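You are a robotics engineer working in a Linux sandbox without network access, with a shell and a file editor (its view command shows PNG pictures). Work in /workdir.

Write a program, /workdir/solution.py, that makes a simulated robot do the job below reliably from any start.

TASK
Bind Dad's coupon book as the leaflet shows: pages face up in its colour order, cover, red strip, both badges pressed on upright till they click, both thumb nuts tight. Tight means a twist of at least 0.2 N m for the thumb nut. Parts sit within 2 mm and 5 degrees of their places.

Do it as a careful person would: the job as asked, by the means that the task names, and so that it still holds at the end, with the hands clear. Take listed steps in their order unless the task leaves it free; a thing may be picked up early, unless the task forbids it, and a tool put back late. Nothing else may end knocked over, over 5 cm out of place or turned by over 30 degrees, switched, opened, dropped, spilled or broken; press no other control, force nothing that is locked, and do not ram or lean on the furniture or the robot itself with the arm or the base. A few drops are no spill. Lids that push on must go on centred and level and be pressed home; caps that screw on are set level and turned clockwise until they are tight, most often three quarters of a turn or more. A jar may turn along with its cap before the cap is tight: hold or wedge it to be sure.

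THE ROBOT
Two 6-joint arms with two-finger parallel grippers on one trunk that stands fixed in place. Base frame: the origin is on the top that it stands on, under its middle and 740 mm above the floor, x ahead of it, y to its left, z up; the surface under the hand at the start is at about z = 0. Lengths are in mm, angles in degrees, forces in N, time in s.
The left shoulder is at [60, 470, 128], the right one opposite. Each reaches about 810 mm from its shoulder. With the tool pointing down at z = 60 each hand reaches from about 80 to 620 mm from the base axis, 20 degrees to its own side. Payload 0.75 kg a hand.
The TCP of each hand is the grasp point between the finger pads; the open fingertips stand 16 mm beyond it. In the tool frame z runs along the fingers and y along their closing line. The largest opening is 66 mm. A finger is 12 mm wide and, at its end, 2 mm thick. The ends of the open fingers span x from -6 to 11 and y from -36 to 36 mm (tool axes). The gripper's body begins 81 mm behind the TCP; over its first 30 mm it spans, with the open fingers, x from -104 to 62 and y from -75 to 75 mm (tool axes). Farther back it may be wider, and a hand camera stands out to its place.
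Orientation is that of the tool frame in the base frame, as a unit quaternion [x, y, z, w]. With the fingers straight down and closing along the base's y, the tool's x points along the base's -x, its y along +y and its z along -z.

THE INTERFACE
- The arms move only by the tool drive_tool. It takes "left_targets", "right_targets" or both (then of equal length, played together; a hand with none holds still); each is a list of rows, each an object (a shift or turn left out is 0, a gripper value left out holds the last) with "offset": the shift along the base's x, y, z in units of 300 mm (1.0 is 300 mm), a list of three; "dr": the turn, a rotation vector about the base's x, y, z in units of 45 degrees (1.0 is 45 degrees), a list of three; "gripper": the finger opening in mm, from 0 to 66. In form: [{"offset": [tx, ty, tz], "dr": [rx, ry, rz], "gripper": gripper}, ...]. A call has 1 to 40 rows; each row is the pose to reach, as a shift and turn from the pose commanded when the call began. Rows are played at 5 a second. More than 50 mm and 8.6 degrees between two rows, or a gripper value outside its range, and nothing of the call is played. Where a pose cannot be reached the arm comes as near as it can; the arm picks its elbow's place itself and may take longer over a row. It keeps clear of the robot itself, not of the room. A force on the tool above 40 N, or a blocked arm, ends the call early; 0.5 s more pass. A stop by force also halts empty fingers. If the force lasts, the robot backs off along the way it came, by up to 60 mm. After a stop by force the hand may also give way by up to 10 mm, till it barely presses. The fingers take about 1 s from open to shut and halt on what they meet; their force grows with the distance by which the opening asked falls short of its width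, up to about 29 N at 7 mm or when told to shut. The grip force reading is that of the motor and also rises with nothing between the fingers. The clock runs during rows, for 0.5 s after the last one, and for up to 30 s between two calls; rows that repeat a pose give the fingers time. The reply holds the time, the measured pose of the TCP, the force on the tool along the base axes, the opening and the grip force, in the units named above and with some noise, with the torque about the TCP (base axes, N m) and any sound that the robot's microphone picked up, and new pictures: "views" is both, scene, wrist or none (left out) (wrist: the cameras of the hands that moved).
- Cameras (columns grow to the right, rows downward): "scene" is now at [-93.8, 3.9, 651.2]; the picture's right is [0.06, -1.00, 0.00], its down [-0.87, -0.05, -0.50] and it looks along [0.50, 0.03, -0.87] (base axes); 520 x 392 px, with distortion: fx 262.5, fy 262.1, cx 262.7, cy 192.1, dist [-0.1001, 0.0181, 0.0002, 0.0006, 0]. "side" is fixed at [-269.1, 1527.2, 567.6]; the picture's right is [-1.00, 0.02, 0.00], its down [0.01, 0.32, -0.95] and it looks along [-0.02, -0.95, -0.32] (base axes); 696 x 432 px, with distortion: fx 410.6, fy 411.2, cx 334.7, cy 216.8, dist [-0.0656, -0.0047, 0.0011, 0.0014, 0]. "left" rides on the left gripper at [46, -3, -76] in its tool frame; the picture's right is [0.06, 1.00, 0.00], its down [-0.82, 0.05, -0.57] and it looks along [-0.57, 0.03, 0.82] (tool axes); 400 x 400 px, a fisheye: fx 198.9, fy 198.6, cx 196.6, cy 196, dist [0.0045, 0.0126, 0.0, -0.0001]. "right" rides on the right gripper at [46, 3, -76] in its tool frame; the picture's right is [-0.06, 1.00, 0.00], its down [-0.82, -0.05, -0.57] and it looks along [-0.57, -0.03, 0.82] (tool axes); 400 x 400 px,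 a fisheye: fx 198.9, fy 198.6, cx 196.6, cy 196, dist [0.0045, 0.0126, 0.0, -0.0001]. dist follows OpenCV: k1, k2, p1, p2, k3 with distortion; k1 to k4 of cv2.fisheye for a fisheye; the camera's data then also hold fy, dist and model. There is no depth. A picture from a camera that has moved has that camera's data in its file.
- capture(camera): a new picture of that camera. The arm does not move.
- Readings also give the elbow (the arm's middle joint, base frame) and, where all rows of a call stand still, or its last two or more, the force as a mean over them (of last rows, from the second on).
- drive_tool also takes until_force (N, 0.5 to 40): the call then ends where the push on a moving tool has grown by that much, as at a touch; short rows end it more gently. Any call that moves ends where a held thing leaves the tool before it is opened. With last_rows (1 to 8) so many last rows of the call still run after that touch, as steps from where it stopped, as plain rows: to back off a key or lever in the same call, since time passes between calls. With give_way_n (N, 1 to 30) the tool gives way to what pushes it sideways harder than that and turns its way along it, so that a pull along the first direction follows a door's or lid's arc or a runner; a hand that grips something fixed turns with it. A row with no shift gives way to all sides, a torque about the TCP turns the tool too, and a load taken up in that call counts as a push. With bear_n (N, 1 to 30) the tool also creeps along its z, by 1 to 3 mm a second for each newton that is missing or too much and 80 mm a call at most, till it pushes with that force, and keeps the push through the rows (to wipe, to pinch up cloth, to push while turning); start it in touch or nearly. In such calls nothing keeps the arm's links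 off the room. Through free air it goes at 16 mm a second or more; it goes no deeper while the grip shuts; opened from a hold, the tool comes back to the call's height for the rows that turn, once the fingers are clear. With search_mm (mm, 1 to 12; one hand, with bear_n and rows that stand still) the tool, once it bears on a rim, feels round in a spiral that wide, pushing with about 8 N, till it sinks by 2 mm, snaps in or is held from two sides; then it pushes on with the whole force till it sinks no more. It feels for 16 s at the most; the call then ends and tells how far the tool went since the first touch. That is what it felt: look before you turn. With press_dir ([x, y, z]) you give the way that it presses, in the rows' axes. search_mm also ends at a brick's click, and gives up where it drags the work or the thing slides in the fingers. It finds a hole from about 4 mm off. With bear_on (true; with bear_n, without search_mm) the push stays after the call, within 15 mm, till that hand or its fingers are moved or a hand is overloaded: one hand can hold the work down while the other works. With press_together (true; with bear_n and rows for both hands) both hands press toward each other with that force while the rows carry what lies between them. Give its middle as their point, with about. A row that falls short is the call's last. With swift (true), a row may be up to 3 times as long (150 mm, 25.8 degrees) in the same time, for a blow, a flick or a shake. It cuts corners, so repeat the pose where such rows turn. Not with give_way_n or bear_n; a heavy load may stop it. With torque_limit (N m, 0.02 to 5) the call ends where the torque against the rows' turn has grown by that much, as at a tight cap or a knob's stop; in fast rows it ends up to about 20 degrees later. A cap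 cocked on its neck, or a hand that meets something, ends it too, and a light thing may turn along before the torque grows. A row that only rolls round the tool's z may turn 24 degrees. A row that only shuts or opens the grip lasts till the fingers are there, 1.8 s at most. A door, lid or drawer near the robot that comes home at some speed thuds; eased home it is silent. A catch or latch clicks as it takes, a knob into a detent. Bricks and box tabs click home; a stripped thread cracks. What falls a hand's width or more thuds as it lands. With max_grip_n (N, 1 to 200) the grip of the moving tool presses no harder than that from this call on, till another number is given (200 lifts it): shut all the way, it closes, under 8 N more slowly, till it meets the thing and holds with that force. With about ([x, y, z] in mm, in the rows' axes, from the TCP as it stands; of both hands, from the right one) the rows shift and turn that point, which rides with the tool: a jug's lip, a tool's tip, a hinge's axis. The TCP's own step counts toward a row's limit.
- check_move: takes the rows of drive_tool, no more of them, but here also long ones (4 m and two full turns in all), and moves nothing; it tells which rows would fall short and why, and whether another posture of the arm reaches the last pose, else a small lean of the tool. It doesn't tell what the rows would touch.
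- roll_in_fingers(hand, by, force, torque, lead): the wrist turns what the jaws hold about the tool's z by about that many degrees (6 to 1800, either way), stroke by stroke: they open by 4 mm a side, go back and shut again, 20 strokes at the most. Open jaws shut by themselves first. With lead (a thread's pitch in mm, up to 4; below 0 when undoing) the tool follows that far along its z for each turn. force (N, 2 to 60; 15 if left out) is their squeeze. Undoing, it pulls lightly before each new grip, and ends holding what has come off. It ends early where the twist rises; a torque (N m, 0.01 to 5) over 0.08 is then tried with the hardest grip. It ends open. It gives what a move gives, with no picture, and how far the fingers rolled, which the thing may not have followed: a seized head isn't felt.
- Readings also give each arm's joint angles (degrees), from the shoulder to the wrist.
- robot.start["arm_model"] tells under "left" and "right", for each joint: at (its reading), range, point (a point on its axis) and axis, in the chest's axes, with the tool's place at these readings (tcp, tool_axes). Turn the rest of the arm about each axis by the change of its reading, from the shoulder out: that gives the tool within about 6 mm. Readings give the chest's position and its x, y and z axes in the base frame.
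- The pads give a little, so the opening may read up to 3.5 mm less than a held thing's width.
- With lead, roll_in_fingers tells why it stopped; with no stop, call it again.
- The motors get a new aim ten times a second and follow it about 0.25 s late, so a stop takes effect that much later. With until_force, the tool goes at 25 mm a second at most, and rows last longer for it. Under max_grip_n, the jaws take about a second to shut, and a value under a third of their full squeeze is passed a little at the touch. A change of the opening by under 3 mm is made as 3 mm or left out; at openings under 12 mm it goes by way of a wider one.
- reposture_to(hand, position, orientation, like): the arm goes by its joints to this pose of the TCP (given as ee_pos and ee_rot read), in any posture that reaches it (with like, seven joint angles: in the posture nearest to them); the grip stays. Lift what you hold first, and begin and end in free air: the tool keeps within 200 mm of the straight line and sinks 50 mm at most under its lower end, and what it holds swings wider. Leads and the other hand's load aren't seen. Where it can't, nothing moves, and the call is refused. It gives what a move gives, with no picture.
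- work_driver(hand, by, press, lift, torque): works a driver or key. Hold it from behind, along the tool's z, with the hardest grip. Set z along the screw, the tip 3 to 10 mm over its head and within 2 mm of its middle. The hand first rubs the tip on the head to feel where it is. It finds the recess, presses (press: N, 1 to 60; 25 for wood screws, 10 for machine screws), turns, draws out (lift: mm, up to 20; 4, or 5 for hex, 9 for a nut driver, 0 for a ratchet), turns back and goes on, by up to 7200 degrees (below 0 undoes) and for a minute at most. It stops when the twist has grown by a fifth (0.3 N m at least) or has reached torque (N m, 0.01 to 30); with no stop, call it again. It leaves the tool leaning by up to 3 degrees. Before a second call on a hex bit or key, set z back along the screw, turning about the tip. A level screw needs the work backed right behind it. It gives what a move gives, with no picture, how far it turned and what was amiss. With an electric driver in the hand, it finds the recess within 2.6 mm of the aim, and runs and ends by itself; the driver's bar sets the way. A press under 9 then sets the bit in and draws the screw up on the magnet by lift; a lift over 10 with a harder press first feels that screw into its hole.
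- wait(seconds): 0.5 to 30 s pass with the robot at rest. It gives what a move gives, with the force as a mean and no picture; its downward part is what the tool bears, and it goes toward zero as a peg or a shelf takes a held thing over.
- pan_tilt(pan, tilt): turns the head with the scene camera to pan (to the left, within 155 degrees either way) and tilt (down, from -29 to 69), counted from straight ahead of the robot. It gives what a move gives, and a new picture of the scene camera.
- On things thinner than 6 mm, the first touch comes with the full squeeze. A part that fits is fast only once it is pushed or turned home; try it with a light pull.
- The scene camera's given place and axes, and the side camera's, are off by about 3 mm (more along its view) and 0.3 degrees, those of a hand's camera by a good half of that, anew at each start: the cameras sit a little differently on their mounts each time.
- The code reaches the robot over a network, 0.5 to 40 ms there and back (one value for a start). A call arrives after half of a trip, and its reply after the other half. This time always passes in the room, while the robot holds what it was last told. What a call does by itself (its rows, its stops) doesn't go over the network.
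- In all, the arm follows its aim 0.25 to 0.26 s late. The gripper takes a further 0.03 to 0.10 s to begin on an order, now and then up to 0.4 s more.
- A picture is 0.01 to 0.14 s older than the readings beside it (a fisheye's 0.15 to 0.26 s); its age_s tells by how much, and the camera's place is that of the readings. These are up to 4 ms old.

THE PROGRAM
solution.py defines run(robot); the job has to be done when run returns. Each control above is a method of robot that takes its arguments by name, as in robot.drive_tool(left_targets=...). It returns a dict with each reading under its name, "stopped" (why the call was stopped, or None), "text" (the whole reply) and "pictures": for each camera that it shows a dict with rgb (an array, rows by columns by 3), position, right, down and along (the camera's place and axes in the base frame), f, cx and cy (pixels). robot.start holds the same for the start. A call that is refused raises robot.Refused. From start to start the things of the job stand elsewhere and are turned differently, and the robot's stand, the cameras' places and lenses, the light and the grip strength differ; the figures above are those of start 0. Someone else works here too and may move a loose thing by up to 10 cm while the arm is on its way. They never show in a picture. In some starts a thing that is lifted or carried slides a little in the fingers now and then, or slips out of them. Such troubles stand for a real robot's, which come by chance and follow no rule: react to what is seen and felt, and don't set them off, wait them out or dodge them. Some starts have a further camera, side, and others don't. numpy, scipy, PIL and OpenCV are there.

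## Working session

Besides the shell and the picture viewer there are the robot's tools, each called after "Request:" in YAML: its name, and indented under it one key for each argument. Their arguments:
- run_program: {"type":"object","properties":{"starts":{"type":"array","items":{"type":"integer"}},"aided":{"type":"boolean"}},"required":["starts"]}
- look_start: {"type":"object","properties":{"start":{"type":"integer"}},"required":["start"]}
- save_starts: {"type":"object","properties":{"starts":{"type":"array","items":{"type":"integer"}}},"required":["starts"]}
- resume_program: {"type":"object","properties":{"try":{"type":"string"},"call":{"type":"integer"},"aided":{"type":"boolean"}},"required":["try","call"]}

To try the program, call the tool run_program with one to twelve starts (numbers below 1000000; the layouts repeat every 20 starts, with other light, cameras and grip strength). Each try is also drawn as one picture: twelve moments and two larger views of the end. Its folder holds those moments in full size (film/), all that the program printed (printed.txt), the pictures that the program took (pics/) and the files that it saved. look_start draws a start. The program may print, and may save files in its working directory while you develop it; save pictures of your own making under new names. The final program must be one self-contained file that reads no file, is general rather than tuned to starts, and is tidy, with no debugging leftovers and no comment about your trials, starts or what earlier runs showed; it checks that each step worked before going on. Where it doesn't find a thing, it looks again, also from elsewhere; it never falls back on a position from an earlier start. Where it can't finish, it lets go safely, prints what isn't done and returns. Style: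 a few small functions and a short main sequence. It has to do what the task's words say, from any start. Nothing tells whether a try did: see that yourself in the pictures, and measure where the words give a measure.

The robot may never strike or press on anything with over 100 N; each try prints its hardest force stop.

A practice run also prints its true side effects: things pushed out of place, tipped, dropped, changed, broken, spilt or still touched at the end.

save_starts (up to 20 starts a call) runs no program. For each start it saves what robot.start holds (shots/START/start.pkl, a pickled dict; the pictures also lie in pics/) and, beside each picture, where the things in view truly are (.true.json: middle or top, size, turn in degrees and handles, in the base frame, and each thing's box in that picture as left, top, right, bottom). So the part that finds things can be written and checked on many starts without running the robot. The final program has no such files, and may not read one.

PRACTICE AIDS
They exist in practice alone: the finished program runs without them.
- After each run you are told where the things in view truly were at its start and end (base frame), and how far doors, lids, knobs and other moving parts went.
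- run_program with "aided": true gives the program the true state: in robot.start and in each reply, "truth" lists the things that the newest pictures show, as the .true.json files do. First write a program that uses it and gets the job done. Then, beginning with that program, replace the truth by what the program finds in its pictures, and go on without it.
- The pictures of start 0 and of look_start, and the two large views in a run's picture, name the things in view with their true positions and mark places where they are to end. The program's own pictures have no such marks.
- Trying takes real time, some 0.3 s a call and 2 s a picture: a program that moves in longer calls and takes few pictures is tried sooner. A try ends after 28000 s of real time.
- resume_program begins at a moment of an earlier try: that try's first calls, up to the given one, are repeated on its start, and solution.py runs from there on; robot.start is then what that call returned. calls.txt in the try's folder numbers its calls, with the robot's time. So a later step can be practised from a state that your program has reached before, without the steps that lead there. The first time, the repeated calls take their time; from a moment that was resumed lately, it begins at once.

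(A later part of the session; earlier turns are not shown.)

View /workdir/v/a.png

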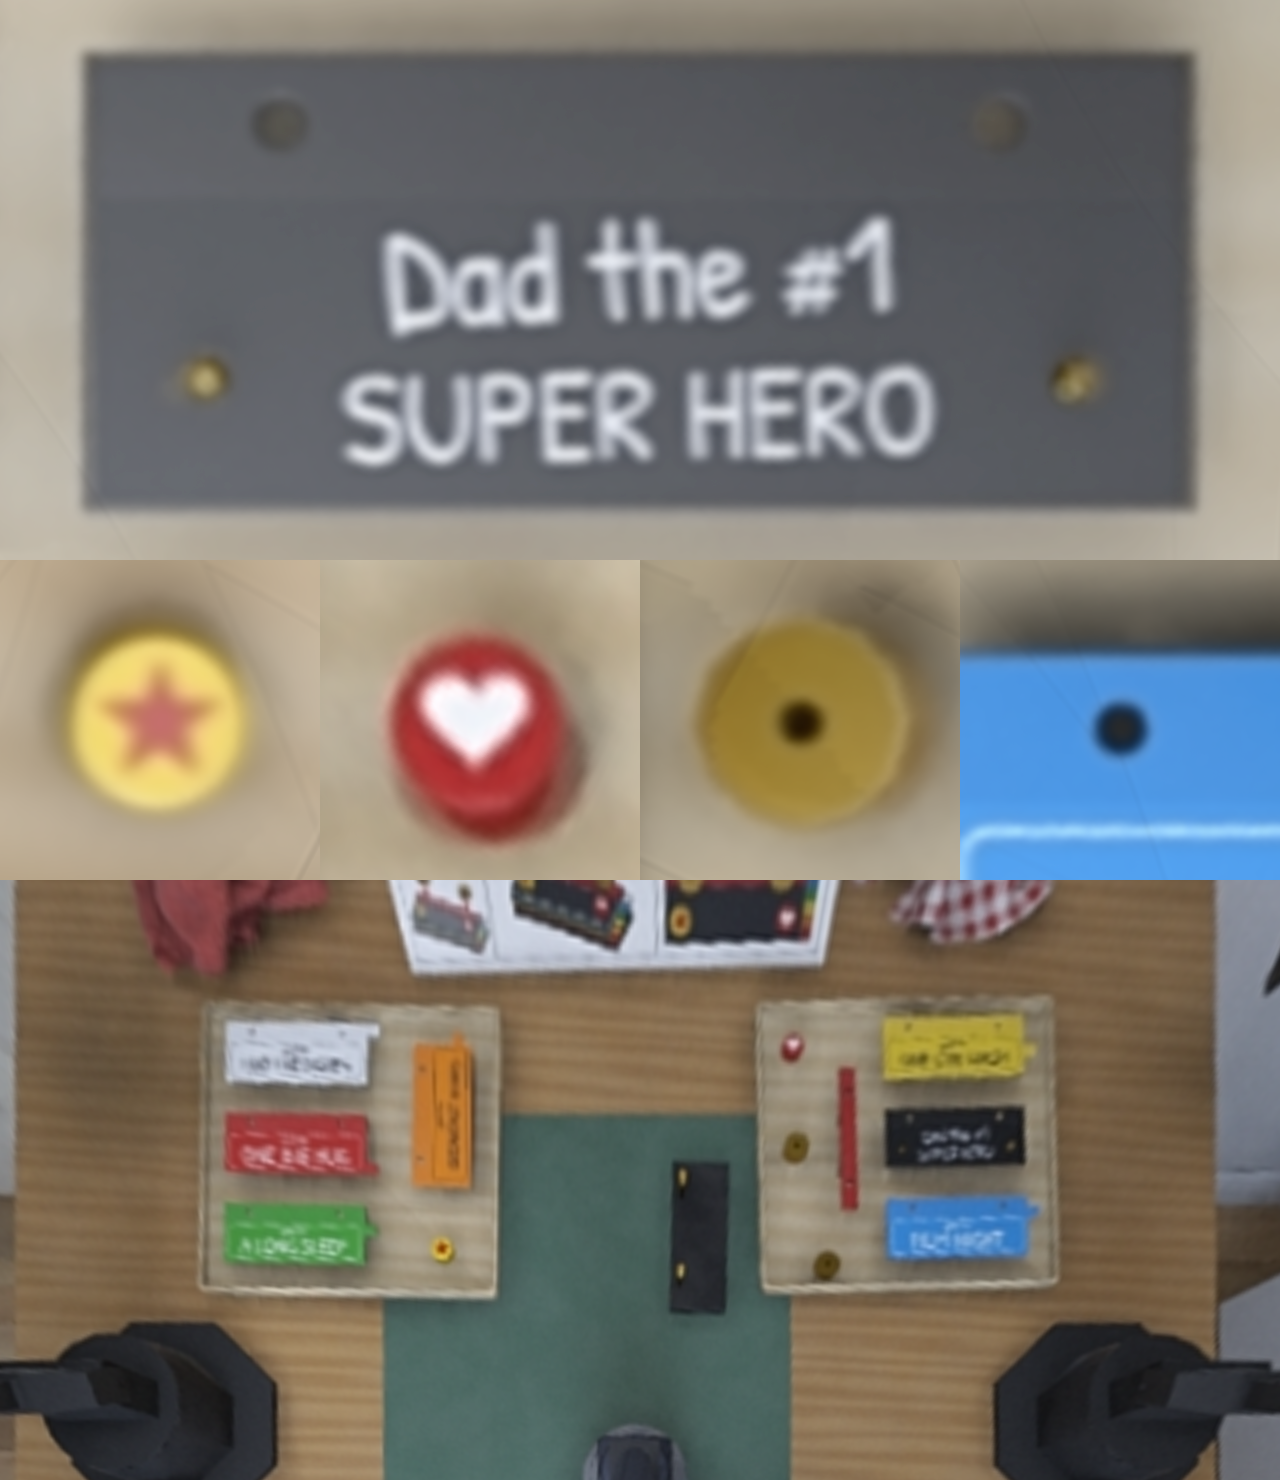

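```bash
cd /workdir; ls; ls dev runs; cat dev/kin.py dev/arm0.py dev/vis.py dev/v2.py
```

```text
dev
pics
runs
shots
solution.py
start0
v
dev:
a1.py
a10.py
a11.py
a2.py
a3.pkl
a3.py
a4.py
a5.py
a6.py
a7.py
a8.py
a9.py
arm0.py
ba.pkl
cal0.pkl
cal1.pkl
cal2.pkl
cal3.pkl
e1.py
e2.py
e3.py
kin.py
mont.py
sheet.py
v2.py
vis.py

runs:
002_start0
003_start0
004_start0
004_start1
004_start2
004_start3
005_start0
006_start0
import numpy as np, pickle, cv2
from scipy.spatial.transform import Rotation as Rot
J6=[0,1,3,4,5,6]
def pose(R=np.eye(3),p=(0,0,0)):
    T=np.eye(4); T[:3,:3]=R; T[:3,3]=p; return T
def rot(v): return cv2.Rodrigues(np.radians(np.array(v,float)))[0]
def rotvec(R): return Rot.from_matrix(R[:3,:3]).as_rotvec(degrees=True)
inv=np.linalg.inv
def down(p,yaw,pitch=0): return pose(rot([0,0,yaw])@rot([0,180+pitch,0]),p)
class Kin:
    def __init__(s,start,hand):
        m=start['arm_model'][hand]; c=np.array([0,0,128.])
        s.at=np.array(m['at'])[J6]; s.pt=np.array(m['point'])[J6]+c; s.ax=np.array(m['axis'])[J6]
        s.ax/=np.linalg.norm(s.ax,axis=1)[:,None]
        s.rng=np.array(m['range'])[J6]
        s.T0=pose(Rot.from_matrix(np.array(m['tool_axes']).T).as_matrix(),np.array(m['tcp'])+c)
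    def fkj(s,q):
        T=np.eye(4); A=[];P=[]
        for a,p,d in zip(s.ax,s.pt,q-s.at):
            A.append(T[:3,:3]@a); P.append(T[:3,:3]@p+T[:3,3])
            R=rot(a*d); T=T@pose(R,p-R@p)
        T=T@s.T0; A=np.array(A); P=np.array(P)
        return T,np.vstack([np.radians(np.cross(A,T[:3,3]-P)).T,A.T])
    def fk(s,q): return s.fkj(q)[0]
    def ik(s,T,q):
        q=np.array(q,float)
        for i in range(60):
            F,J=s.fkj(q); e=diff(T,F)
            if abs(e).max()<1e-4: break
            d=np.linalg.solve(J.T@J+1e-4*np.eye(6),J.T@e); q+=d*min(1,15/abs(d).max())
        return q
def diff(A,B): return np.r_[A[:3,3]-B[:3,3],rotvec(A[:3,:3]@B[:3,:3].T)]
def read(r,h): return pose(Rot.from_quat(r[h+'_ee_rot']).as_matrix(),r[h+'_ee_pos'])
def readq(r,h): return np.array(r[h+'_joint angles'])[J6]
LOG=[]
class Arm:
    def __init__(s,robot,h):
        s.robot=robot; s.h=h; s.k=Kin(robot.start,h); s.r=robot.start
        s.T=read(s.r,h); s.q=s.k.ik(s.T,readq(s.r,h))
    def play(s,Ts,views='none',tag='',grip=None,**kw):
        rows=[]
        for T in Ts:
            d=diff(T,s.T); rows.append({'offset':list(d[:3]/300),'dr':list(d[3:]/45)})
            if grip is not None: rows[-1]['gripper']=grip
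            s.q=s.k.ik(T,s.q)
        s.r=s.robot.drive_tool(**{s.h+'_targets':rows},views=views,**kw); s.T=Ts[-1]
        LOG.append(dict(h=s.h,T=s.T,q=s.q.copy(),r=s.r,tag=tag,n=len(Ts)))
        if s.r['stopped']: print(s.r['stopped'])
    def line(s,T,hold=1,**kw):
        d=diff(T,s.T); n=int(max(np.linalg.norm(d[:3])/30,np.linalg.norm(d[3:])/7))+1
        s.play([pose(rot(d[3:]*i/n)@s.T[:3,:3],s.T[:3,3]+d[:3]*i/n) for i in list(range(1,n+1))+[n]*hold],**kw)
from kin import *
from scipy.optimize import least_squares
def campose(pic):
    return pose(Rot.from_matrix(np.array([pic['right'],pic['down'],pic['along']]).T).as_matrix(),pic['position'])
def apply(T,P): return np.asarray(P,float)@T[:3,:3].T+T[:3,3]
def project(pic,P):
    x,y,z=np.moveaxis(P,-1,0); k=pic['dist']
    if pic['model']=='fisheye':
        r=np.hypot(x,y)+1e-9; t=np.arctan2(r,z); s=t*(1+k[0]*t**2+k[1]*t**4+k[2]*t**6+k[3]*t**8)/r
        u,v=x*s,y*s
    else:
        x,y=x/z,y/z; r=x*x+y*y; s=1+k[0]*r+k[1]*r*r+k[4]*r**3
        u,v=x*s+2*k[2]*x*y+k[3]*(r+2*x*x),y*s+k[2]*(r+2*y*y)+2*k[3]*x*y
    return np.stack([pic['f']*u+pic['cx'],pic['fy']*v+pic['cy']],-1)
def sample(im,uv):
    uv=uv.astype(np.float32); return cv2.remap(im,uv[...,0],uv[...,1],cv2.INTER_CUBIC)
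def rectify(pic,T,x0,x1,y0,y1,res):
    X,Y=np.meshgrid(np.arange(x0,x1,res),np.arange(y1,y0,-res))
    return sample(pic['rgb'],project(pic,apply(T,np.stack([X,Y,0*X],-1))))
def slab_points(x0,x1,w,t,eye,skip=None):
    P=[];N=[]
    for a,b,n in (((x0,-w),(x1,-w),(0,-1)),((x0,w),(x1,w),(0,1)),((x0,-w),(x0,w),(-1,0)),((x1,-w),(x1,w),(1,0))):
        a=np.array(a,float);b=np.array(b,float); L=np.linalg.norm(b-a)
        z=-t if np.dot(eye[:2]-a,n)>0 else 0
        for s in np.arange(2.5,L-2,2):
            P.append([*(a+(b-a)*s/L),z]);N.append([*n,0])
    return np.array(P),np.array(N,float)
def measure(pic,T,P,N,W):
    im=pic['rgb'].astype(np.float32)
    uv=project(pic,apply(T,P)); t=project(pic,apply(T,P+np.cross(N,[0,0,.1])))-uv
    t/=np.linalg.norm(t,axis=1)[:,None]; n=t[:,::-1]*[1,-1]
    n*=np.sign(np.sum(n*(project(pic,apply(T,P+N*.1))-uv),1))[:,None]
    s=np.arange(-W-1,W+1.01,.25)
    pr=sum(sample(im,uv[:,None]+n[:,None]*s[:,None]+t[:,None]*o) for o in(-1,0,1))/3
    g=np.linalg.norm(pr[:,6:]-pr[:,:-6],axis=2); s=s[3:-3]
    i=np.clip(g.argmax(1),1,len(s)-2); a=np.arange(len(P))
    l,c,r=g[a,i-1],g[a,i],g[a,i+1]
    d=s[i]+.25*np.clip(.5*(l-r)/(l-2*c+r-1e-6),-1,1)
    return uv+n*d[:,None],n,c
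def fit(pic,T,dims,Ws=(10,6,3,2,2),holes=()):
    for W in Ws:
        P,N=slab_points(*dims,inv(T)[:3,3])
        for hx,hy,hr in holes:
            a=np.linspace(0,2*np.pi,16,endpoint=False); c=np.c_[np.cos(a),np.sin(a),0*a]
            P=np.vstack([P,[hx,hy,0]+hr*c]);N=np.vstack([N,-c])
        e,n,c=measure(pic,T,P,N,W)
        f=lambda x: np.sum((project(pic,apply(T@pose(rot(x[3:]),x[:3]),P))-e)*n,1)
        o=least_squares(f,np.zeros(6),loss='cauchy',f_scale=W/6,diff_step=None)
        T=T@pose(rot(o.x[3:]),o.x[:3])
    return T,o.fun,e
from vis import *
from collections import namedtuple
np.set_printoptions(precision=2,suppress=True,linewidth=200)
COLOURS={'red':[(.84,0,4.4),(1.05,.03,4.2)],'orange':[(.47,-.83,4.5)],'yellow':[(.11,-.95,4.65)],'green':[(-.54,-.59,4.5)],'blue':[(-.61,.4,4.8)],
 'white':[(-.02,.06,5.15)],'black':[(-.02,.08,3.8),(0,.1,4.3)],'brass':[(.23,-.8,4.1)],'mat':[(-.25,-.07,4.35)],'tray':[(.1,-.18,4.8),(.12,-.22,4.2)],'table':[(.25,-.38,4.7)]}
def likeness(rgb,name):
    l=np.log(np.maximum(rgb,0)+10.); f=np.stack([l[...,0]-l[...,1],l[...,2]-l[...,1],l.mean(-1)],-1)
    d={n:np.min([np.linalg.norm((f-c)*[1,1,.3],axis=-1) for c in cs],0) for n,cs in COLOURS.items() if not(n=='brass' and name!='brass')}
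    a=d.pop(name); b=np.min(list(d.values()),0)
    return np.clip(3*(b-a)/(a+b),-1,1)
Part=namedtuple('Part','colour x0 x1 y0 y1 t')
PARTS={c:Part(c,-70,70,-29,29,3) for c in 'red orange yellow green blue white'.split()}
PARTS.update(board=Part('black',-70,82,-29,29,6),cover=Part('black',-70,70,-29,29,3),strip=Part('red',-70,70,13,29,5))
FINGER=np.array([(13,-2,17),(-3,-2,17),(13,4,17),(26,22,-35),(33,60,-55),(-28,-2,-50),(-28,0,-75),(-28,60,-75)])
def freemask(pic,M,g):
    m=np.zeros((400,400),np.uint8); cv2.circle(m,(197,196),214,1,-1); m[345:]=0
    for s in(1,-1):
        uv=project(pic,apply(inv(M),(FINGER+[0,g/2,0])*[1,s,1]))
        cv2.fillConvexPoly(m,cv2.convexHull(uv.astype(np.int32)),0)
    return m.astype(np.float32)
def outline(p,eye):
    P=[];N=[]
    for a,b,n in (((p.x0,p.y0),(p.x1,p.y0),(0,-1)),((p.x0,p.y1),(p.x1,p.y1),(0,1)),((p.x0,p.y0),(p.x0,p.y1),(-1,0)),((p.x1,p.y0),(p.x1,p.y1),(1,0))):
        a=np.array(a,float);b=np.array(b,float); L=np.linalg.norm(b-a)
        z=-p.t if np.dot(eye[:2]-a,n)>0 else 0
        for s in np.arange(2.5,L-2,3):
            P.append([*(a+(b-a)*s/L),z]);N.append([*n,0])
    return np.array(P),np.array(N,float)
def edges(pic,free,T,p,W):
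    P,N=outline(p,inv(T)[:3,3]); im=pic['rgb'].astype(np.float32)
    uv=project(pic,apply(T,P)); t=project(pic,apply(T,P+np.cross(N,[0,0,.1])))-uv
    t/=np.linalg.norm(t,axis=1)[:,None]; n=t[:,::-1]*[1,-1]
    n*=np.sign(np.sum(n*(project(pic,apply(T,P+N*.1))-uv),1))[:,None]
    s=np.arange(-W-2,W+2.01,.25); g=uv[:,None]+n[:,None]*s[:,None]
    pr=sum(sample(im,g+t[:,None]*o) for o in(-1,0,1))/3
    c=np.cumsum(likeness(pr,p.colour),1); i0=c.argmax(1)
    gr=np.zeros(c.shape); gr[:,3:-3]=np.linalg.norm(pr[:,6:]-pr[:,:-6],axis=2)
    i=np.clip((gr*(abs(np.arange(len(s))-i0[:,None])<=4)).argmax(1),1,len(s)-2); a=np.arange(len(P))
    l,m,r=gr[a,i-1],gr[a,i],gr[a,i+1]
    d=s[i]+.125*np.clip((l-r)/(l-2*m+r-1e-6),-1,1)
    ok=(sample(free,g).min(1)>.9)&(abs(s[i0])<W)&(m>=np.maximum(l,r))&(m>10)
    return P[ok],(uv+n*d[:,None])[ok],n[ok]
def planar(x,y,z,a): return pose(rot([0,0,a]),[x,y,z])
def truthparts(things):
    names='board red orange yellow green blue white cover strip'.split(); out={}
    for n,t in zip(names,things):
        off={'cover':[0,0,0],'strip':[0,-21,0]}.get(n,[-6,0,0])
        out[n]=planar(*t['centre'][:2],t['foot_top_z'][0]+PARTS[n].t,t['yaw'])@pose(p=off)
    return out
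def d6(x): return pose(rot(x[3:]),x[:3])
```

```bash
cd /workdir; cat dev/e2.py; cat dev/a4.py | head -60; cat dev/a7.py; cat dev/a9.py
```

```text
def goto(A,p,yaw,pitch=0,roll=0,**kw):
    T=down(p,yaw,pitch)@pose(rot([roll,0,0])); s=1 if A.h=='left' else -1
    j0=np.degrees(np.arctan2(470-s*p[1],p[0]-60))
    q=A.k.ik(T,[j0,10,80,0,90,j0+s*yaw])
    if abs(diff(A.k.fk(q),T)).max()>.1 or (q<A.k.rng[:,0]+3).any() or (q>A.k.rng[:,1]-3).any(): print('skip',p,yaw,q); return
    d=diff(T,A.T); n=int(max(np.linalg.norm(d[:3])/35,np.linalg.norm(d[3:])/7,abs(q-A.q).max()/7))+1
    Ts=[A.k.fk(A.q+(q-A.q)*min(i,n)/n) for i in range(1,n+3)]
    for i,X in enumerate(Ts): X[:3,3]=A.T[:3,3]+d[:3]*min(i+1,n)/n
    while len(Ts)>40: A.play(Ts[:30]); Ts=Ts[30:]
    A.play(Ts,**kw)
def run(robot):
    rng=np.random.default_rng(1)
    L=Arm(robot,'left'); R=Arm(robot,'right')
    goto(R,[300,-470,230],0); goto(L,[300,470,230],0,views='scene',tag='scene')
    for A,s,nm in((L,1,'page tray'),(R,-1,'cover tray')):
        c=[t['centre'] for t in robot.start['truth'] if t['name']==nm][0]
        for i,yaw in enumerate(np.r_[np.linspace(0,100,7),np.linspace(80,-150,15)]):
            goto(A,[c[0]+rng.uniform(-70,70),c[1]+rng.uniform(-90,70),rng.uniform(80,180)],s*yaw,rng.uniform(-12,12)*(i%2),rng.uniform(-12,12)*(i%2),views='wrist',tag='cal')
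        for i,yaw in enumerate(np.linspace(-150,90,10)):
            goto(A,[rng.uniform(230,330),s*rng.uniform(0,100),rng.uniform(110,180)],s*yaw,views='wrist',tag='cal')
        goto(A,[300,s*470,230],0)
    pickle.dump((robot.start,LOG),open('log.pkl','wb'))
from a1 import *
from vis import *
from scipy.sparse import lil_matrix
def rays(pic,uv):
    x=(uv[...,0]-pic['cx'])/pic['f']; y=(uv[...,1]-pic['cy'])/pic['fy']; r=np.hypot(x,y)+1e-9; t=r.copy(); k=pic['dist']
    for i in range(8): t=r/(1+k[0]*t**2+k[1]*t**4+k[2]*t**6+k[3]*t**8)
    return np.stack([x/r*np.sin(t),y/r*np.sin(t),np.cos(t)],-1)
def ba(pics,z0):
    Cs=[campose(p) for p in pics]; g=[cv2.GaussianBlur(cv2.cvtColor(p['rgb'],cv2.COLOR_RGB2GRAY),(0,0),.7) for p in pics]
    m=np.zeros((400,400),np.uint8); cv2.circle(m,(197,196),205,255,-1)
    cv2.fillPoly(m,[np.array([[0,155],[150,130],[150,170],[110,330],[300,330],[250,170],[250,135],[400,175],[400,400],[0,400]])],0)
    p0=cv2.goodFeaturesToTrack(g[0],150,.01,7,mask=m)[:,0]
    def ground(uv):
        d=rays(pics[0],uv)@Cs[0][:3,:3].T; return Cs[0][:3,3]+d*((z0-Cs[0][2,3])/np.minimum(d[...,2:],-.15))
    G=ground(np.stack(np.meshgrid(np.arange(400.),np.arange(400.)),-1)); X=ground(p0.astype(float)); obs=[]
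    for i,p in enumerate(pics):
        w=sample(g[i],project(p,apply(inv(Cs[i]),G)))
        p1,s,e=cv2.calcOpticalFlowPyrLK(g[0],w,p0,None,winSize=(11,11),maxLevel=1)
        uv=project(p,apply(inv(Cs[i]),ground(p1.astype(float))))
        obs+=[(i,j,*uv[j]) for j in range(len(p0)) if s[j] and e[j]<6]
    obs=np.array(obs); I=obs[:,0].astype(int); Jx=obs[:,1].astype(int); n=len(pics)
    x=np.r_[np.zeros(6*n),X.ravel()]; x0=x.copy()
    cams=lambda x: np.array([C@pose(rot(d[3:]),d[:3]) for C,d in zip(Cs,x[:6*n].reshape(-1,6))])
    def f(x):
        T=inv(cams(x))[I]; P=x[6*n:].reshape(-1,3)[Jx]
        return (project(pics[0],np.einsum('nij,nj->ni',T[:,:3,:3],P)+T[:,:3,3])-obs[:,2:]).ravel()
    pr=np.r_[np.ones(6*n)/5,np.ones(X.size)/200]**2*.01
    for it in range(15):
        r=f(x); Jm=np.zeros((len(r),len(x))); rows=np.arange(len(r))
        for a in range(6):
            y=x.copy(); y[a:6*n:6]+=1e-4; Jm[rows,np.repeat(I,2)*6+a]=(f(y)-r)/1e-4
        for a in range(3):
            y=x.copy(); y[6*n+a::3]+=1e-4; Jm[rows,6*n+np.repeat(Jx,2)*3+a]=(f(y)-r)/1e-4
        w=1/(1+(r/(.3 if it>2 else 3))**2)
        x-=np.linalg.solve(Jm.T@(Jm*w[:,None])+np.diag(pr),Jm.T@(w*r)+pr*(x-x0))
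    print(len(p0),len(obs),np.median(abs(r)))
    return cams(x),Cs
if __name__=='__main__':
  for tag,z0 in(('red',15),('board',5)):
    A=[l for l in L if l['tag']==tag]
    Ct,Cs=ba([l['r']['pictures']['left'] for l in A],z0)
    Q=[];D=[]
    for l,a,b in zip(A,Ct,Cs):
        R=read(l['r'],'left'); q=k.ik(R,l['q']); T=a@inv(b)@R; dq=k.ik(T,q)-q
        if len(Q)<16: print(diff(T,R),'dq',dq,'mv',q-Q[-1] if Q else '')
        Q.append(q);D.append(dq)
    print('sd',np.std(D,0))
from v2 import *
def jac(f,n,e=1e-4):
    f0=f(np.zeros(n)); return f0,np.array([(f(d*e)-f0)/e for d in np.eye(n)]).T
OUT={}
for s in range(4):
    am,W,R=pickle.load(open(f'dev/cal{s}.pkl','rb')); names=list(W); n=len(R); W0=dict(W)
    W['board'][2,3]=6; W['cover'][2,3]=21
    for r in R: r['E']={k:[a[e[0][:,2]==0] for a in e] for k,e in r['E'].items()}
    g=np.zeros((9,4)); tot=np.zeros((9,4)); intr=np.zeros((2,5))
    for it in range(6):
        N=6*n+8*9+10; H=np.zeros((N,N)); b=np.zeros(N); allr=[]
        for i,r in enumerate(R):
            hi=int(r['h']=='right')
            for nm,(P,uv,nn) in r['E'].items():
                if not len(P): continue
                j=names.index(nm); p=PARTS[nm]
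                def f(y):
                    d=g[j]+y[10:14]; Q=P.copy(); k=intr[hi]+y[14:]
                    Q[:,0]+=d[0]*((P[:,0]==p.x1)*1.-(P[:,0]==p.x0)); Q[:,1]+=d[1]*((P[:,1]==p.y1)*1.-(P[:,1]==p.y0)); Q[:,2]-=d[2]*(P[:,2]<0)
                    pic=dict(r['pic']); pic['f']=pic['f']+k[0]; pic['fy']=pic['fy']+k[0]+k[1]; pic['cx']=pic['cx']+k[2]; pic['cy']=pic['cy']+k[3]; pic['dist']=pic['dist']+[k[4]*.01,0,0,0]
                    return np.sum((project(pic,apply(inv(r['Ct']@d6(y[:6]))@W[nm]@planar(*y[6:10]),Q))-uv)*nn,1)+d[3]
                f0,J=jac(f,19); w=1/(1+(f0/.3)**2)/.3**2; ix=np.r_[6*i:6*i+6,6*n+8*j:6*n+8*j+8,N-10+5*hi:N-5+5*hi]
                H[np.ix_(ix,ix)]+=J.T@(J*w[:,None]); b[ix]+=J.T@(w*f0); allr.append(f0)
        pr=np.r_[np.ones(6*n)*.001,np.tile([5,5,100,5,1,1,1,1],9),np.ones(10)]; pr[6*n+2]=1
        cur=np.r_[np.zeros(6*n),np.c_[tot,g].ravel(),intr.ravel()]
        x=-np.linalg.solve(H+np.diag(pr),b+pr*cur)
        for i,r in enumerate(R): r['Ct']=r['Ct']@d6(x[6*i:6*i+6]); r['H']=H[6*i:6*i+6,6*i:6*i+6]
        y=x[6*n:-10].reshape(9,8); tot+=y[:,:4]; g+=y[:,4:]; intr+=x[-10:].reshape(2,5)
        for j,nm in enumerate(names): W[nm]=W[nm]@planar(*y[j,:4])
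    print(s,np.median(abs(np.concatenate(allr))),intr.ravel())
    for j,nm in list(enumerate(names))[:9 if s==0 else 1]: print('  ',nm,tot[j],g[j])
    OUT[s]=(am,W,R)
pickle.dump(OUT,open('dev/ba.pkl','wb'))
from a8 import *
groups=dict(off=(6,3),cam=(3,2),camr=(3,.3),sag=(6,.5),bt=(3,3),br=(3,1),links=(12,2),linkr=(12,.5),gplay=(6,.3),play=(6,.2))
idx={};n=0
for g,(m,sd) in groups.items(): idx[g]=np.arange(n,n+m); n+=m
SD=np.concatenate([[sd]*m for m,sd in groups.values()])
def model(k,r,x,M):
    g={a:x[i] for a,i in idx.items()}
    q=r['q']+g['off']+g['sag']*r['g']+g['gplay']*np.tanh(r['g']/.03)+g['play']*np.tanh((r['qc']-r['q'])/.2)
    T=pose(p=k.pt[1])@pose(rot(g['br']),g['bt'])@pose(p=-k.pt[1])
    for j,(a,p,d) in enumerate(zip(k.ax,k.pt,q-k.at)):
        R=rot(a*d); T=T@pose(R,p-R@p)
        if j<4: R=rot(g['linkr'][3*j:3*j+3]); p=k.pt[j+1]; T=T@pose(R,p-R@p+g['links'][3*j:3*j+3])
    return T@k.T0@M@pose(rot(g['camr']),M[:3,:3].T@g['cam'])
for s,(am,W,R) in OUT.items():
  for h in('left','right'):
    k=Kin({'arm_model':am},h); A=[r for r in R if r['h']==h]; M=np.mean([inv(r['T'])@r['C'] for r in A],0); M[:3,:3]=Rot.from_matrix(M[:3,:3]).as_matrix()
    A=[r for r in A if np.sqrt(np.diag(inv(r['H']+1e-4*np.eye(6)))).max()<1.5]
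    for r in A:
        r['q']=k.ik(r['C']@inv(M),r['q']); r['g']=grav(k,r['q'])
        r['L']=np.linalg.cholesky(inv(inv(r['H']+1e-4*np.eye(6))*2+np.diag([.2]*3+[.07]*3)**2)).T
    def res(x,raw=False):
        o=[]
        for r in A:
            D=inv(r['Ct'])@model(k,r,x,M); e=np.r_[D[:3,3],rotvec(D)]
            o.append(diff(r['Ct']@inv(M)@pose(p=[0,0,80]),model(k,r,x,M)@inv(M)@pose(p=[0,0,80])) if raw else r['L']@e)
        return np.array(o) if raw else np.array(o).ravel()
    def solve(x,gs,r0,J):
        ix=np.concatenate([idx[g] for g in gs.split()]); y=np.zeros(n); w=np.ones(len(r0)); b=J@x-r0
        for i in range(8):
            y[ix]=np.linalg.solve(J[:,ix].T@(J[:,ix]*w[:,None])+np.diag(SD[ix]**-2.),J[:,ix].T@(w*b)); e=J@y-b; w=1/np.sqrt(1+e**2/4)
        return y,np.sqrt(np.mean(e**2))
    x=np.zeros(n)
    for it in range(3):
        r0=res(x); J=np.array([(res(x+d*1e-4)-r0)/1e-4 for d in np.eye(n)]).T
        if it<2: x=solve(x,'off cam camr sag bt',r0,J)[0]
    b='off cam camr '
    print(s,h,len(A),' | '.join('%s %.2f'%(g,solve(x,b+g,r0,J)[1]) for g in('','bt','bt sag','bt br','bt links','bt gplay','bt play','bt sag br links linkr gplay play')))
    y=solve(x,b+'bt sag',r0,J)[0]; print('    ',*[f'{g} {y[idx[g]]}' for g in (b+'bt sag').split()],'raw',1.48*np.median(abs(res(y,True)),0))
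    y=solve(x,b+'bt sag play gplay',r0,J)[0]; print('    ',*[f'{g} {y[idx[g]]}' for g in ('play gplay').split()],'raw',1.48*np.median(abs(res(y,True)),0))
```

View /workdir/start0/pics/000_scene.png

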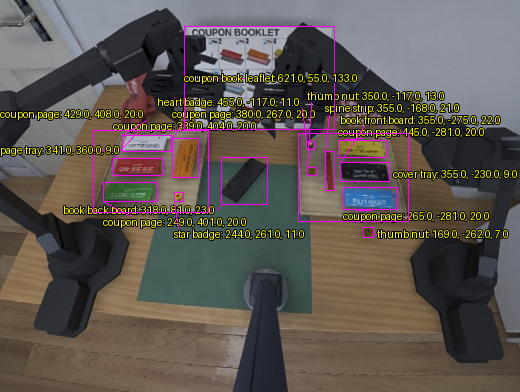

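```bash
cd /workdir; ls shots/0 shots/0/pics; python3 -c "
import json
t=json.load(open('shots/0/pics/000_scene.true.json'))
print(type(t))
for x in (t if isinstance(t,list) else t['things']): print(x)
"; cat runs/006_start0/printed.txt | tail -5; head -5 runs/006_start0/calls.txt; cat dev/e3.py; cat dev/a8.py | head -20; cat dev/a6.py; cat dev/mont.py
```

```text
shots/0:
pics
start.pkl

shots/0/pics:
000_left.json
000_left.png
000_left.true.json
000_right.json
000_right.png
000_right.true.json
000_scene.json
000_scene.png
000_scene.true.json
000_side.json
000_side.png
000_side.true.json
<class 'dict'>
{'name': 'book back board', 'centre': [318.0, 81.0, 23.0], 'size': [152.0, 58.0, 47.0], 'yaw': -31.0, 'tilt': 0, 'foot_top_z': [0.0, 47.0], 'box': [221, 157, 267, 204]}
{'name': 'coupon page', 'centre': [339.0, 404.0, 20.0], 'size': [152.0, 58.0, 3.0], 'yaw': -88.0, 'tilt': 0, 'foot_top_z': [18.0, 21.0], 'box': [113, 158, 162, 175]}
{'name': 'coupon page', 'centre': [380.0, 267.0, 20.0], 'size': [152.0, 58.0, 3.0], 'yaw': 2.0, 'tilt': 0, 'foot_top_z': [18.0, 21.0], 'box': [172, 138, 198, 177]}
{'name': 'coupon page', 'centre': [445.0, -281.0, 20.0], 'size': [152.0, 58.0, 3.0], 'yaw': -90.0, 'tilt': 0, 'foot_top_z': [18.0, 21.0], 'box': [338, 140, 386, 157]}
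{'name': 'coupon page', 'centre': [249.0, 401.0, 20.0], 'size': [152.0, 58.0, 3.0], 'yaw': -88.0, 'tilt': 0, 'foot_top_z': [18.0, 21.0], 'box': [103, 182, 157, 201]}
{'name': 'coupon page', 'centre': [265.0, -281.0, 20.0], 'size': [152.0, 58.0, 3.0], 'yaw': -90.0, 'tilt': 0, 'foot_top_z': [18.0, 21.0], 'box': [343, 187, 397, 209]}
{'name': 'coupon page', 'centre': [429.0, 408.0, 20.0], 'size': [152.0, 58.0, 3.0], 'yaw': -88.0, 'tilt': 0, 'foot_top_z': [18.0, 21.0], 'box': [122, 135, 171, 151]}
{'name': 'book front board', 'centre': [355.0, -275.0, 22.0], 'size': [140.0, 58.0, 8.0], 'yaw': -90.0, 'tilt': 0, 'foot_top_z': [18.0, 26.0], 'box': [340, 162, 389, 181]}
{'name': 'spine strip', 'centre': [355.0, -168.0, 21.0], 'size': [140.0, 16.0, 5.0], 'yaw': 0.0, 'tilt': 0, 'foot_top_z': [18.0, 23.0], 'box': [325, 151, 334, 190]}
{'name': 'star badge', 'centre': [244.0, 261.0, 11.0], 'size': [22.0, 22.0, 9.0], 'yaw': -88.0, 'tilt': 0, 'foot_top_z': [6.0, 15.0], 'box': [174, 192, 183, 201]}
{'name': 'thumb nut', 'centre': [169.0, -262.0, 7.0], 'size': [26.0, 26.0, 14.0], 'yaw': 20.0, 'tilt': 0, 'foot_top_z': [0.0, 14.0], 'box': [363, 227, 373, 237]}
{'name': 'heart badge', 'centre': [455.0, -117.0, 11.0], 'size': [22.0, 22.0, 9.0], 'yaw': -90.0, 'tilt': 0, 'foot_top_z': [6.0, 15.0], 'box': [306, 141, 314, 149]}
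{'name': 'thumb nut', 'centre': [350.0, -117.0, 13.0], 'size': [26.0, 26.0, 14.0], 'yaw': -90.0, 'tilt': 0, 'foot_top_z': [6.0, 20.0], 'box': [307, 167, 316, 175]}
{'name': 'cover tray', 'centre': [355.0, -230.0, 9.0], 'size': [300.0, 290.0, 18.0], 'yaw': -90.0, 'tilt': 0, 'foot_top_z': [0.0, 18.0], 'box': [298, 133, 408, 221]}
{'name': 'page tray', 'centre': [341.0, 360.0, 9.0], 'size': [300.0, 290.0, 18.0], 'yaw': -88.0, 'tilt': 0, 'foot_top_z': [0.0, 18.0], 'box': [93, 130, 208, 212]}
{'name': 'coupon book leaflet', 'centre': [621.0, 55.0, 133.0], 'size': [420.0, 193.0, 265.0], 'yaw': -88.0, 'tilt': 0, 'foot_top_z': [0.0, 265.0], 'box': [184, 26, 334, 129]}
1 2.6 s drive_tool
2 4.9 s drive_tool
3 8.2 s drive_tool
4 9.3 s drive_tool
5 10.4 s drive_tool
def run(robot):
    try: main(robot)
    finally: pickle.dump((robot.start,LOG),open('log.pkl','wb'))
def main(robot):
    rng=np.random.default_rng(0)
    L=Arm(robot,'left'); R=Arm(robot,'right')
    R.line(down([300,-300,200],0))
    L.line(down([250,0,130],0))
    L.line(down([250,0,100],-90))
    q0=L.q.copy()
    for j,amp in((1,.8),(2,.3)):
        for a in list(np.arange(0,1.01,.125))+list(np.arange(.875,-1.01,-.125))+list(np.arange(-.875,1.01,.125)):
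            q=q0.copy(); q[j]+=a*amp
            L.line(L.k.fk(q),hold=2,tag=f'sweep{j}')
    back=np.array([1.5,-3,-2.5,2.5,2.5,2.5])
    for nm,prof in(('fast',[1,1,0,0,0]),('mid',[1,1,.66,.33,0,0,0]),('ease',[1,1,.6,.35,.2,.1,.04,0,0,0]),('slow',[1,1]+list(np.linspace(.9,0,10))+[0,0])):
        for i in range(12):
            q=q0+rng.uniform(-.3,.3,6)
            L.play([L.k.fk(q+back*a) for a in [.5]+prof],tag=nm)
            if i<3: L.play([L.T]*3,tag='after')
    for i in range(12):
        q=q0+rng.uniform(-.3,.3,6)
        L.play([L.k.fk(q+np.array([.6,2,-1.3,1,1.3,1])*a*(-1)**n) for n,a in enumerate(np.linspace(1,0,9)) for _ in (0,1)],tag='dither')
    pickle.dump((robot.start,LOG),open('log.pkl','wb'))
from v2 import *
OUT=pickle.load(open('dev/ba.pkl','rb'))
def grav(k,q):
    # gravity torque shape per joint: point masses
    T=np.eye(4); A=[];P=[]
    for a,p,d in zip(k.ax,k.pt,q-k.at):
        A.append(T[:3,:3]@a); P.append(T[:3,:3]@p+T[:3,3]); R=rot(a*d); T=T@pose(R,p-R@p)
    T=T@k.T0
    m=[(1,.8,P[1]*.3+P[2]*.7),(2,.32,(P[2]+P[3])/2),(3,.41,(P[3]+P[4])/2),(4,.12,(P[4]+P[5])/2),(5,.6,apply(T,[0,0,-100]))]
    return np.array([sum(A[j]@np.cross(p-P[j],[0,0,-9.81*w]) for l,w,p in m if l>=j)/1000 for j in range(6)])
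if __name__=='__main__':
 for s,(am,W,R) in OUT.items():
  for h in('left','right'):
    k=Kin({'arm_model':am},h); A=[r for r in R if r['h']==h]; M=np.mean([inv(r['T'])@r['C'] for r in A],0); M[:3,:3]=Rot.from_matrix(M[:3,:3]).as_matrix()
    for r in A:
        r['q']=k.ik(r['C']@inv(M),r['q']); r['g']=grav(k,r['q'])
        r['L']=np.linalg.cholesky(inv(inv(r['H']+1e-4*np.eye(6))*2+np.diag([.2]*3+[.07]*3)**2)).T
    def res(x,use,raw=False):
        x=x*use; o=[]
        for r in A:
from v2 import *
from scipy.optimize import minimize
import sys
for s in range(4):
    st,L=pickle.load(open(f'runs/004_start{s}/log.pkl','rb'))
    W=truthparts(st['truth']); R=[]; ims=[]
    for l in [l for l in L if l['tag']=='cal']:
        h=l['h']; pic=l['r']['pictures'][h]; C=campose(pic); M=inv(read(l['r'],h))@C; free=freemask(pic,M,66)
        if not R or R[-1]['h']!=h: x=np.zeros(6)
        lk={c:cv2.GaussianBlur((likeness(pic['rgb'].astype(float),c)*free).astype(np.float32),(0,0),3) for c in {p.colour for p in PARTS.values()}}
        G={n:apply(W[n],np.stack(np.meshgrid(np.linspace(p.x0+2,p.x1-2,15),np.linspace(p.y0+2,p.y1-2,7),[0]),-1)[:,:,0]) for n,p in PARTS.items()}
        def cost(x):
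            X=inv(C@d6(x*[2,2,2,1,1,1])); return -sum(sample(lk[p.colour],project(pic,apply(X,G[n]))).sum() for n,p in PARTS.items())+.3*x@x
        x=minimize(cost,x,method='Powell',options=dict(xtol=.05,ftol=1e-3)).x; Ct=C@d6(x*[2,2,2,1,1,1])
        for Wd in(8,5,3,2):
            E={n:edges(pic,free,inv(Ct)@W[n],p,Wd) for n,p in PARTS.items() if np.linalg.norm(W[n][:3,3]-Ct[:3,3])<450}
            P=np.vstack([apply(W[n],e[0]) for n,e in E.items()]); uv=np.vstack([e[1] for e in E.values()]); nn=np.vstack([e[2] for e in E.values()])
            o=least_squares(lambda y: np.r_[np.sum((project(pic,apply(inv(Ct@d6(y)),P))-uv)*nn,1),y*.05],np.zeros(6),loss='cauchy',f_scale=Wd/4); Ct=Ct@d6(o.x)
        R.append(dict(h=h,C=C,Ct=Ct,E=E,T=read(l['r'],h),q=readq(l['r'],h),qc=l['q'],pic={k:v for k,v in pic.items() if k!='rgb'}))
        im=(pic['rgb']*(.6+.4*free[...,None])+(1-free[...,None])*[40,0,40]).astype(np.uint8)
        for u in uv: im[int(u[1]+.5),int(u[0]+.5)]=(255,255,255)
        ims.append(im)
    pickle.dump((st['arm_model'],W,R),open(f'dev/cal{s}.pkl','wb'))
    if s==1: cv2.imwrite('v/a.png',np.vstack([np.hstack(ims[i:i+32:8]) for i in (1,35)])[:,:,::-1])
    for r in R[::8]: print(s,r['h'],r['q'],sum(len(e[0]) for e in r['E'].values()),diff(r['Ct']@inv(r['C'])@r['T'],r['T']))
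import sys, cv2, numpy as np, os
out=sys.argv[1]; cols=int(sys.argv[2]); sc=float(sys.argv[3]); fs=sys.argv[4:]
ims=[]
for f in fs:
    im=cv2.imread(f); im=cv2.resize(im,None,fx=sc,fy=sc,interpolation=cv2.INTER_CUBIC if sc>1 else cv2.INTER_AREA)
    cv2.putText(im,os.path.basename(f)[:-4],(5,18),0,0.6,(0,255,255),1)
    ims.append(im)
h=max(i.shape[0] for i in ims); w=max(i.shape[1] for i in ims)
ims=[cv2.copyMakeBorder(i,0,h-i.shape[0],0,w-i.shape[1],0) for i in ims]
while len(ims)%cols: ims.append(ims[0]*0)
cv2.imwrite(out,np.vstack([np.hstack(ims[i:i+cols]) for i in range(0,len(ims),cols)]))
```

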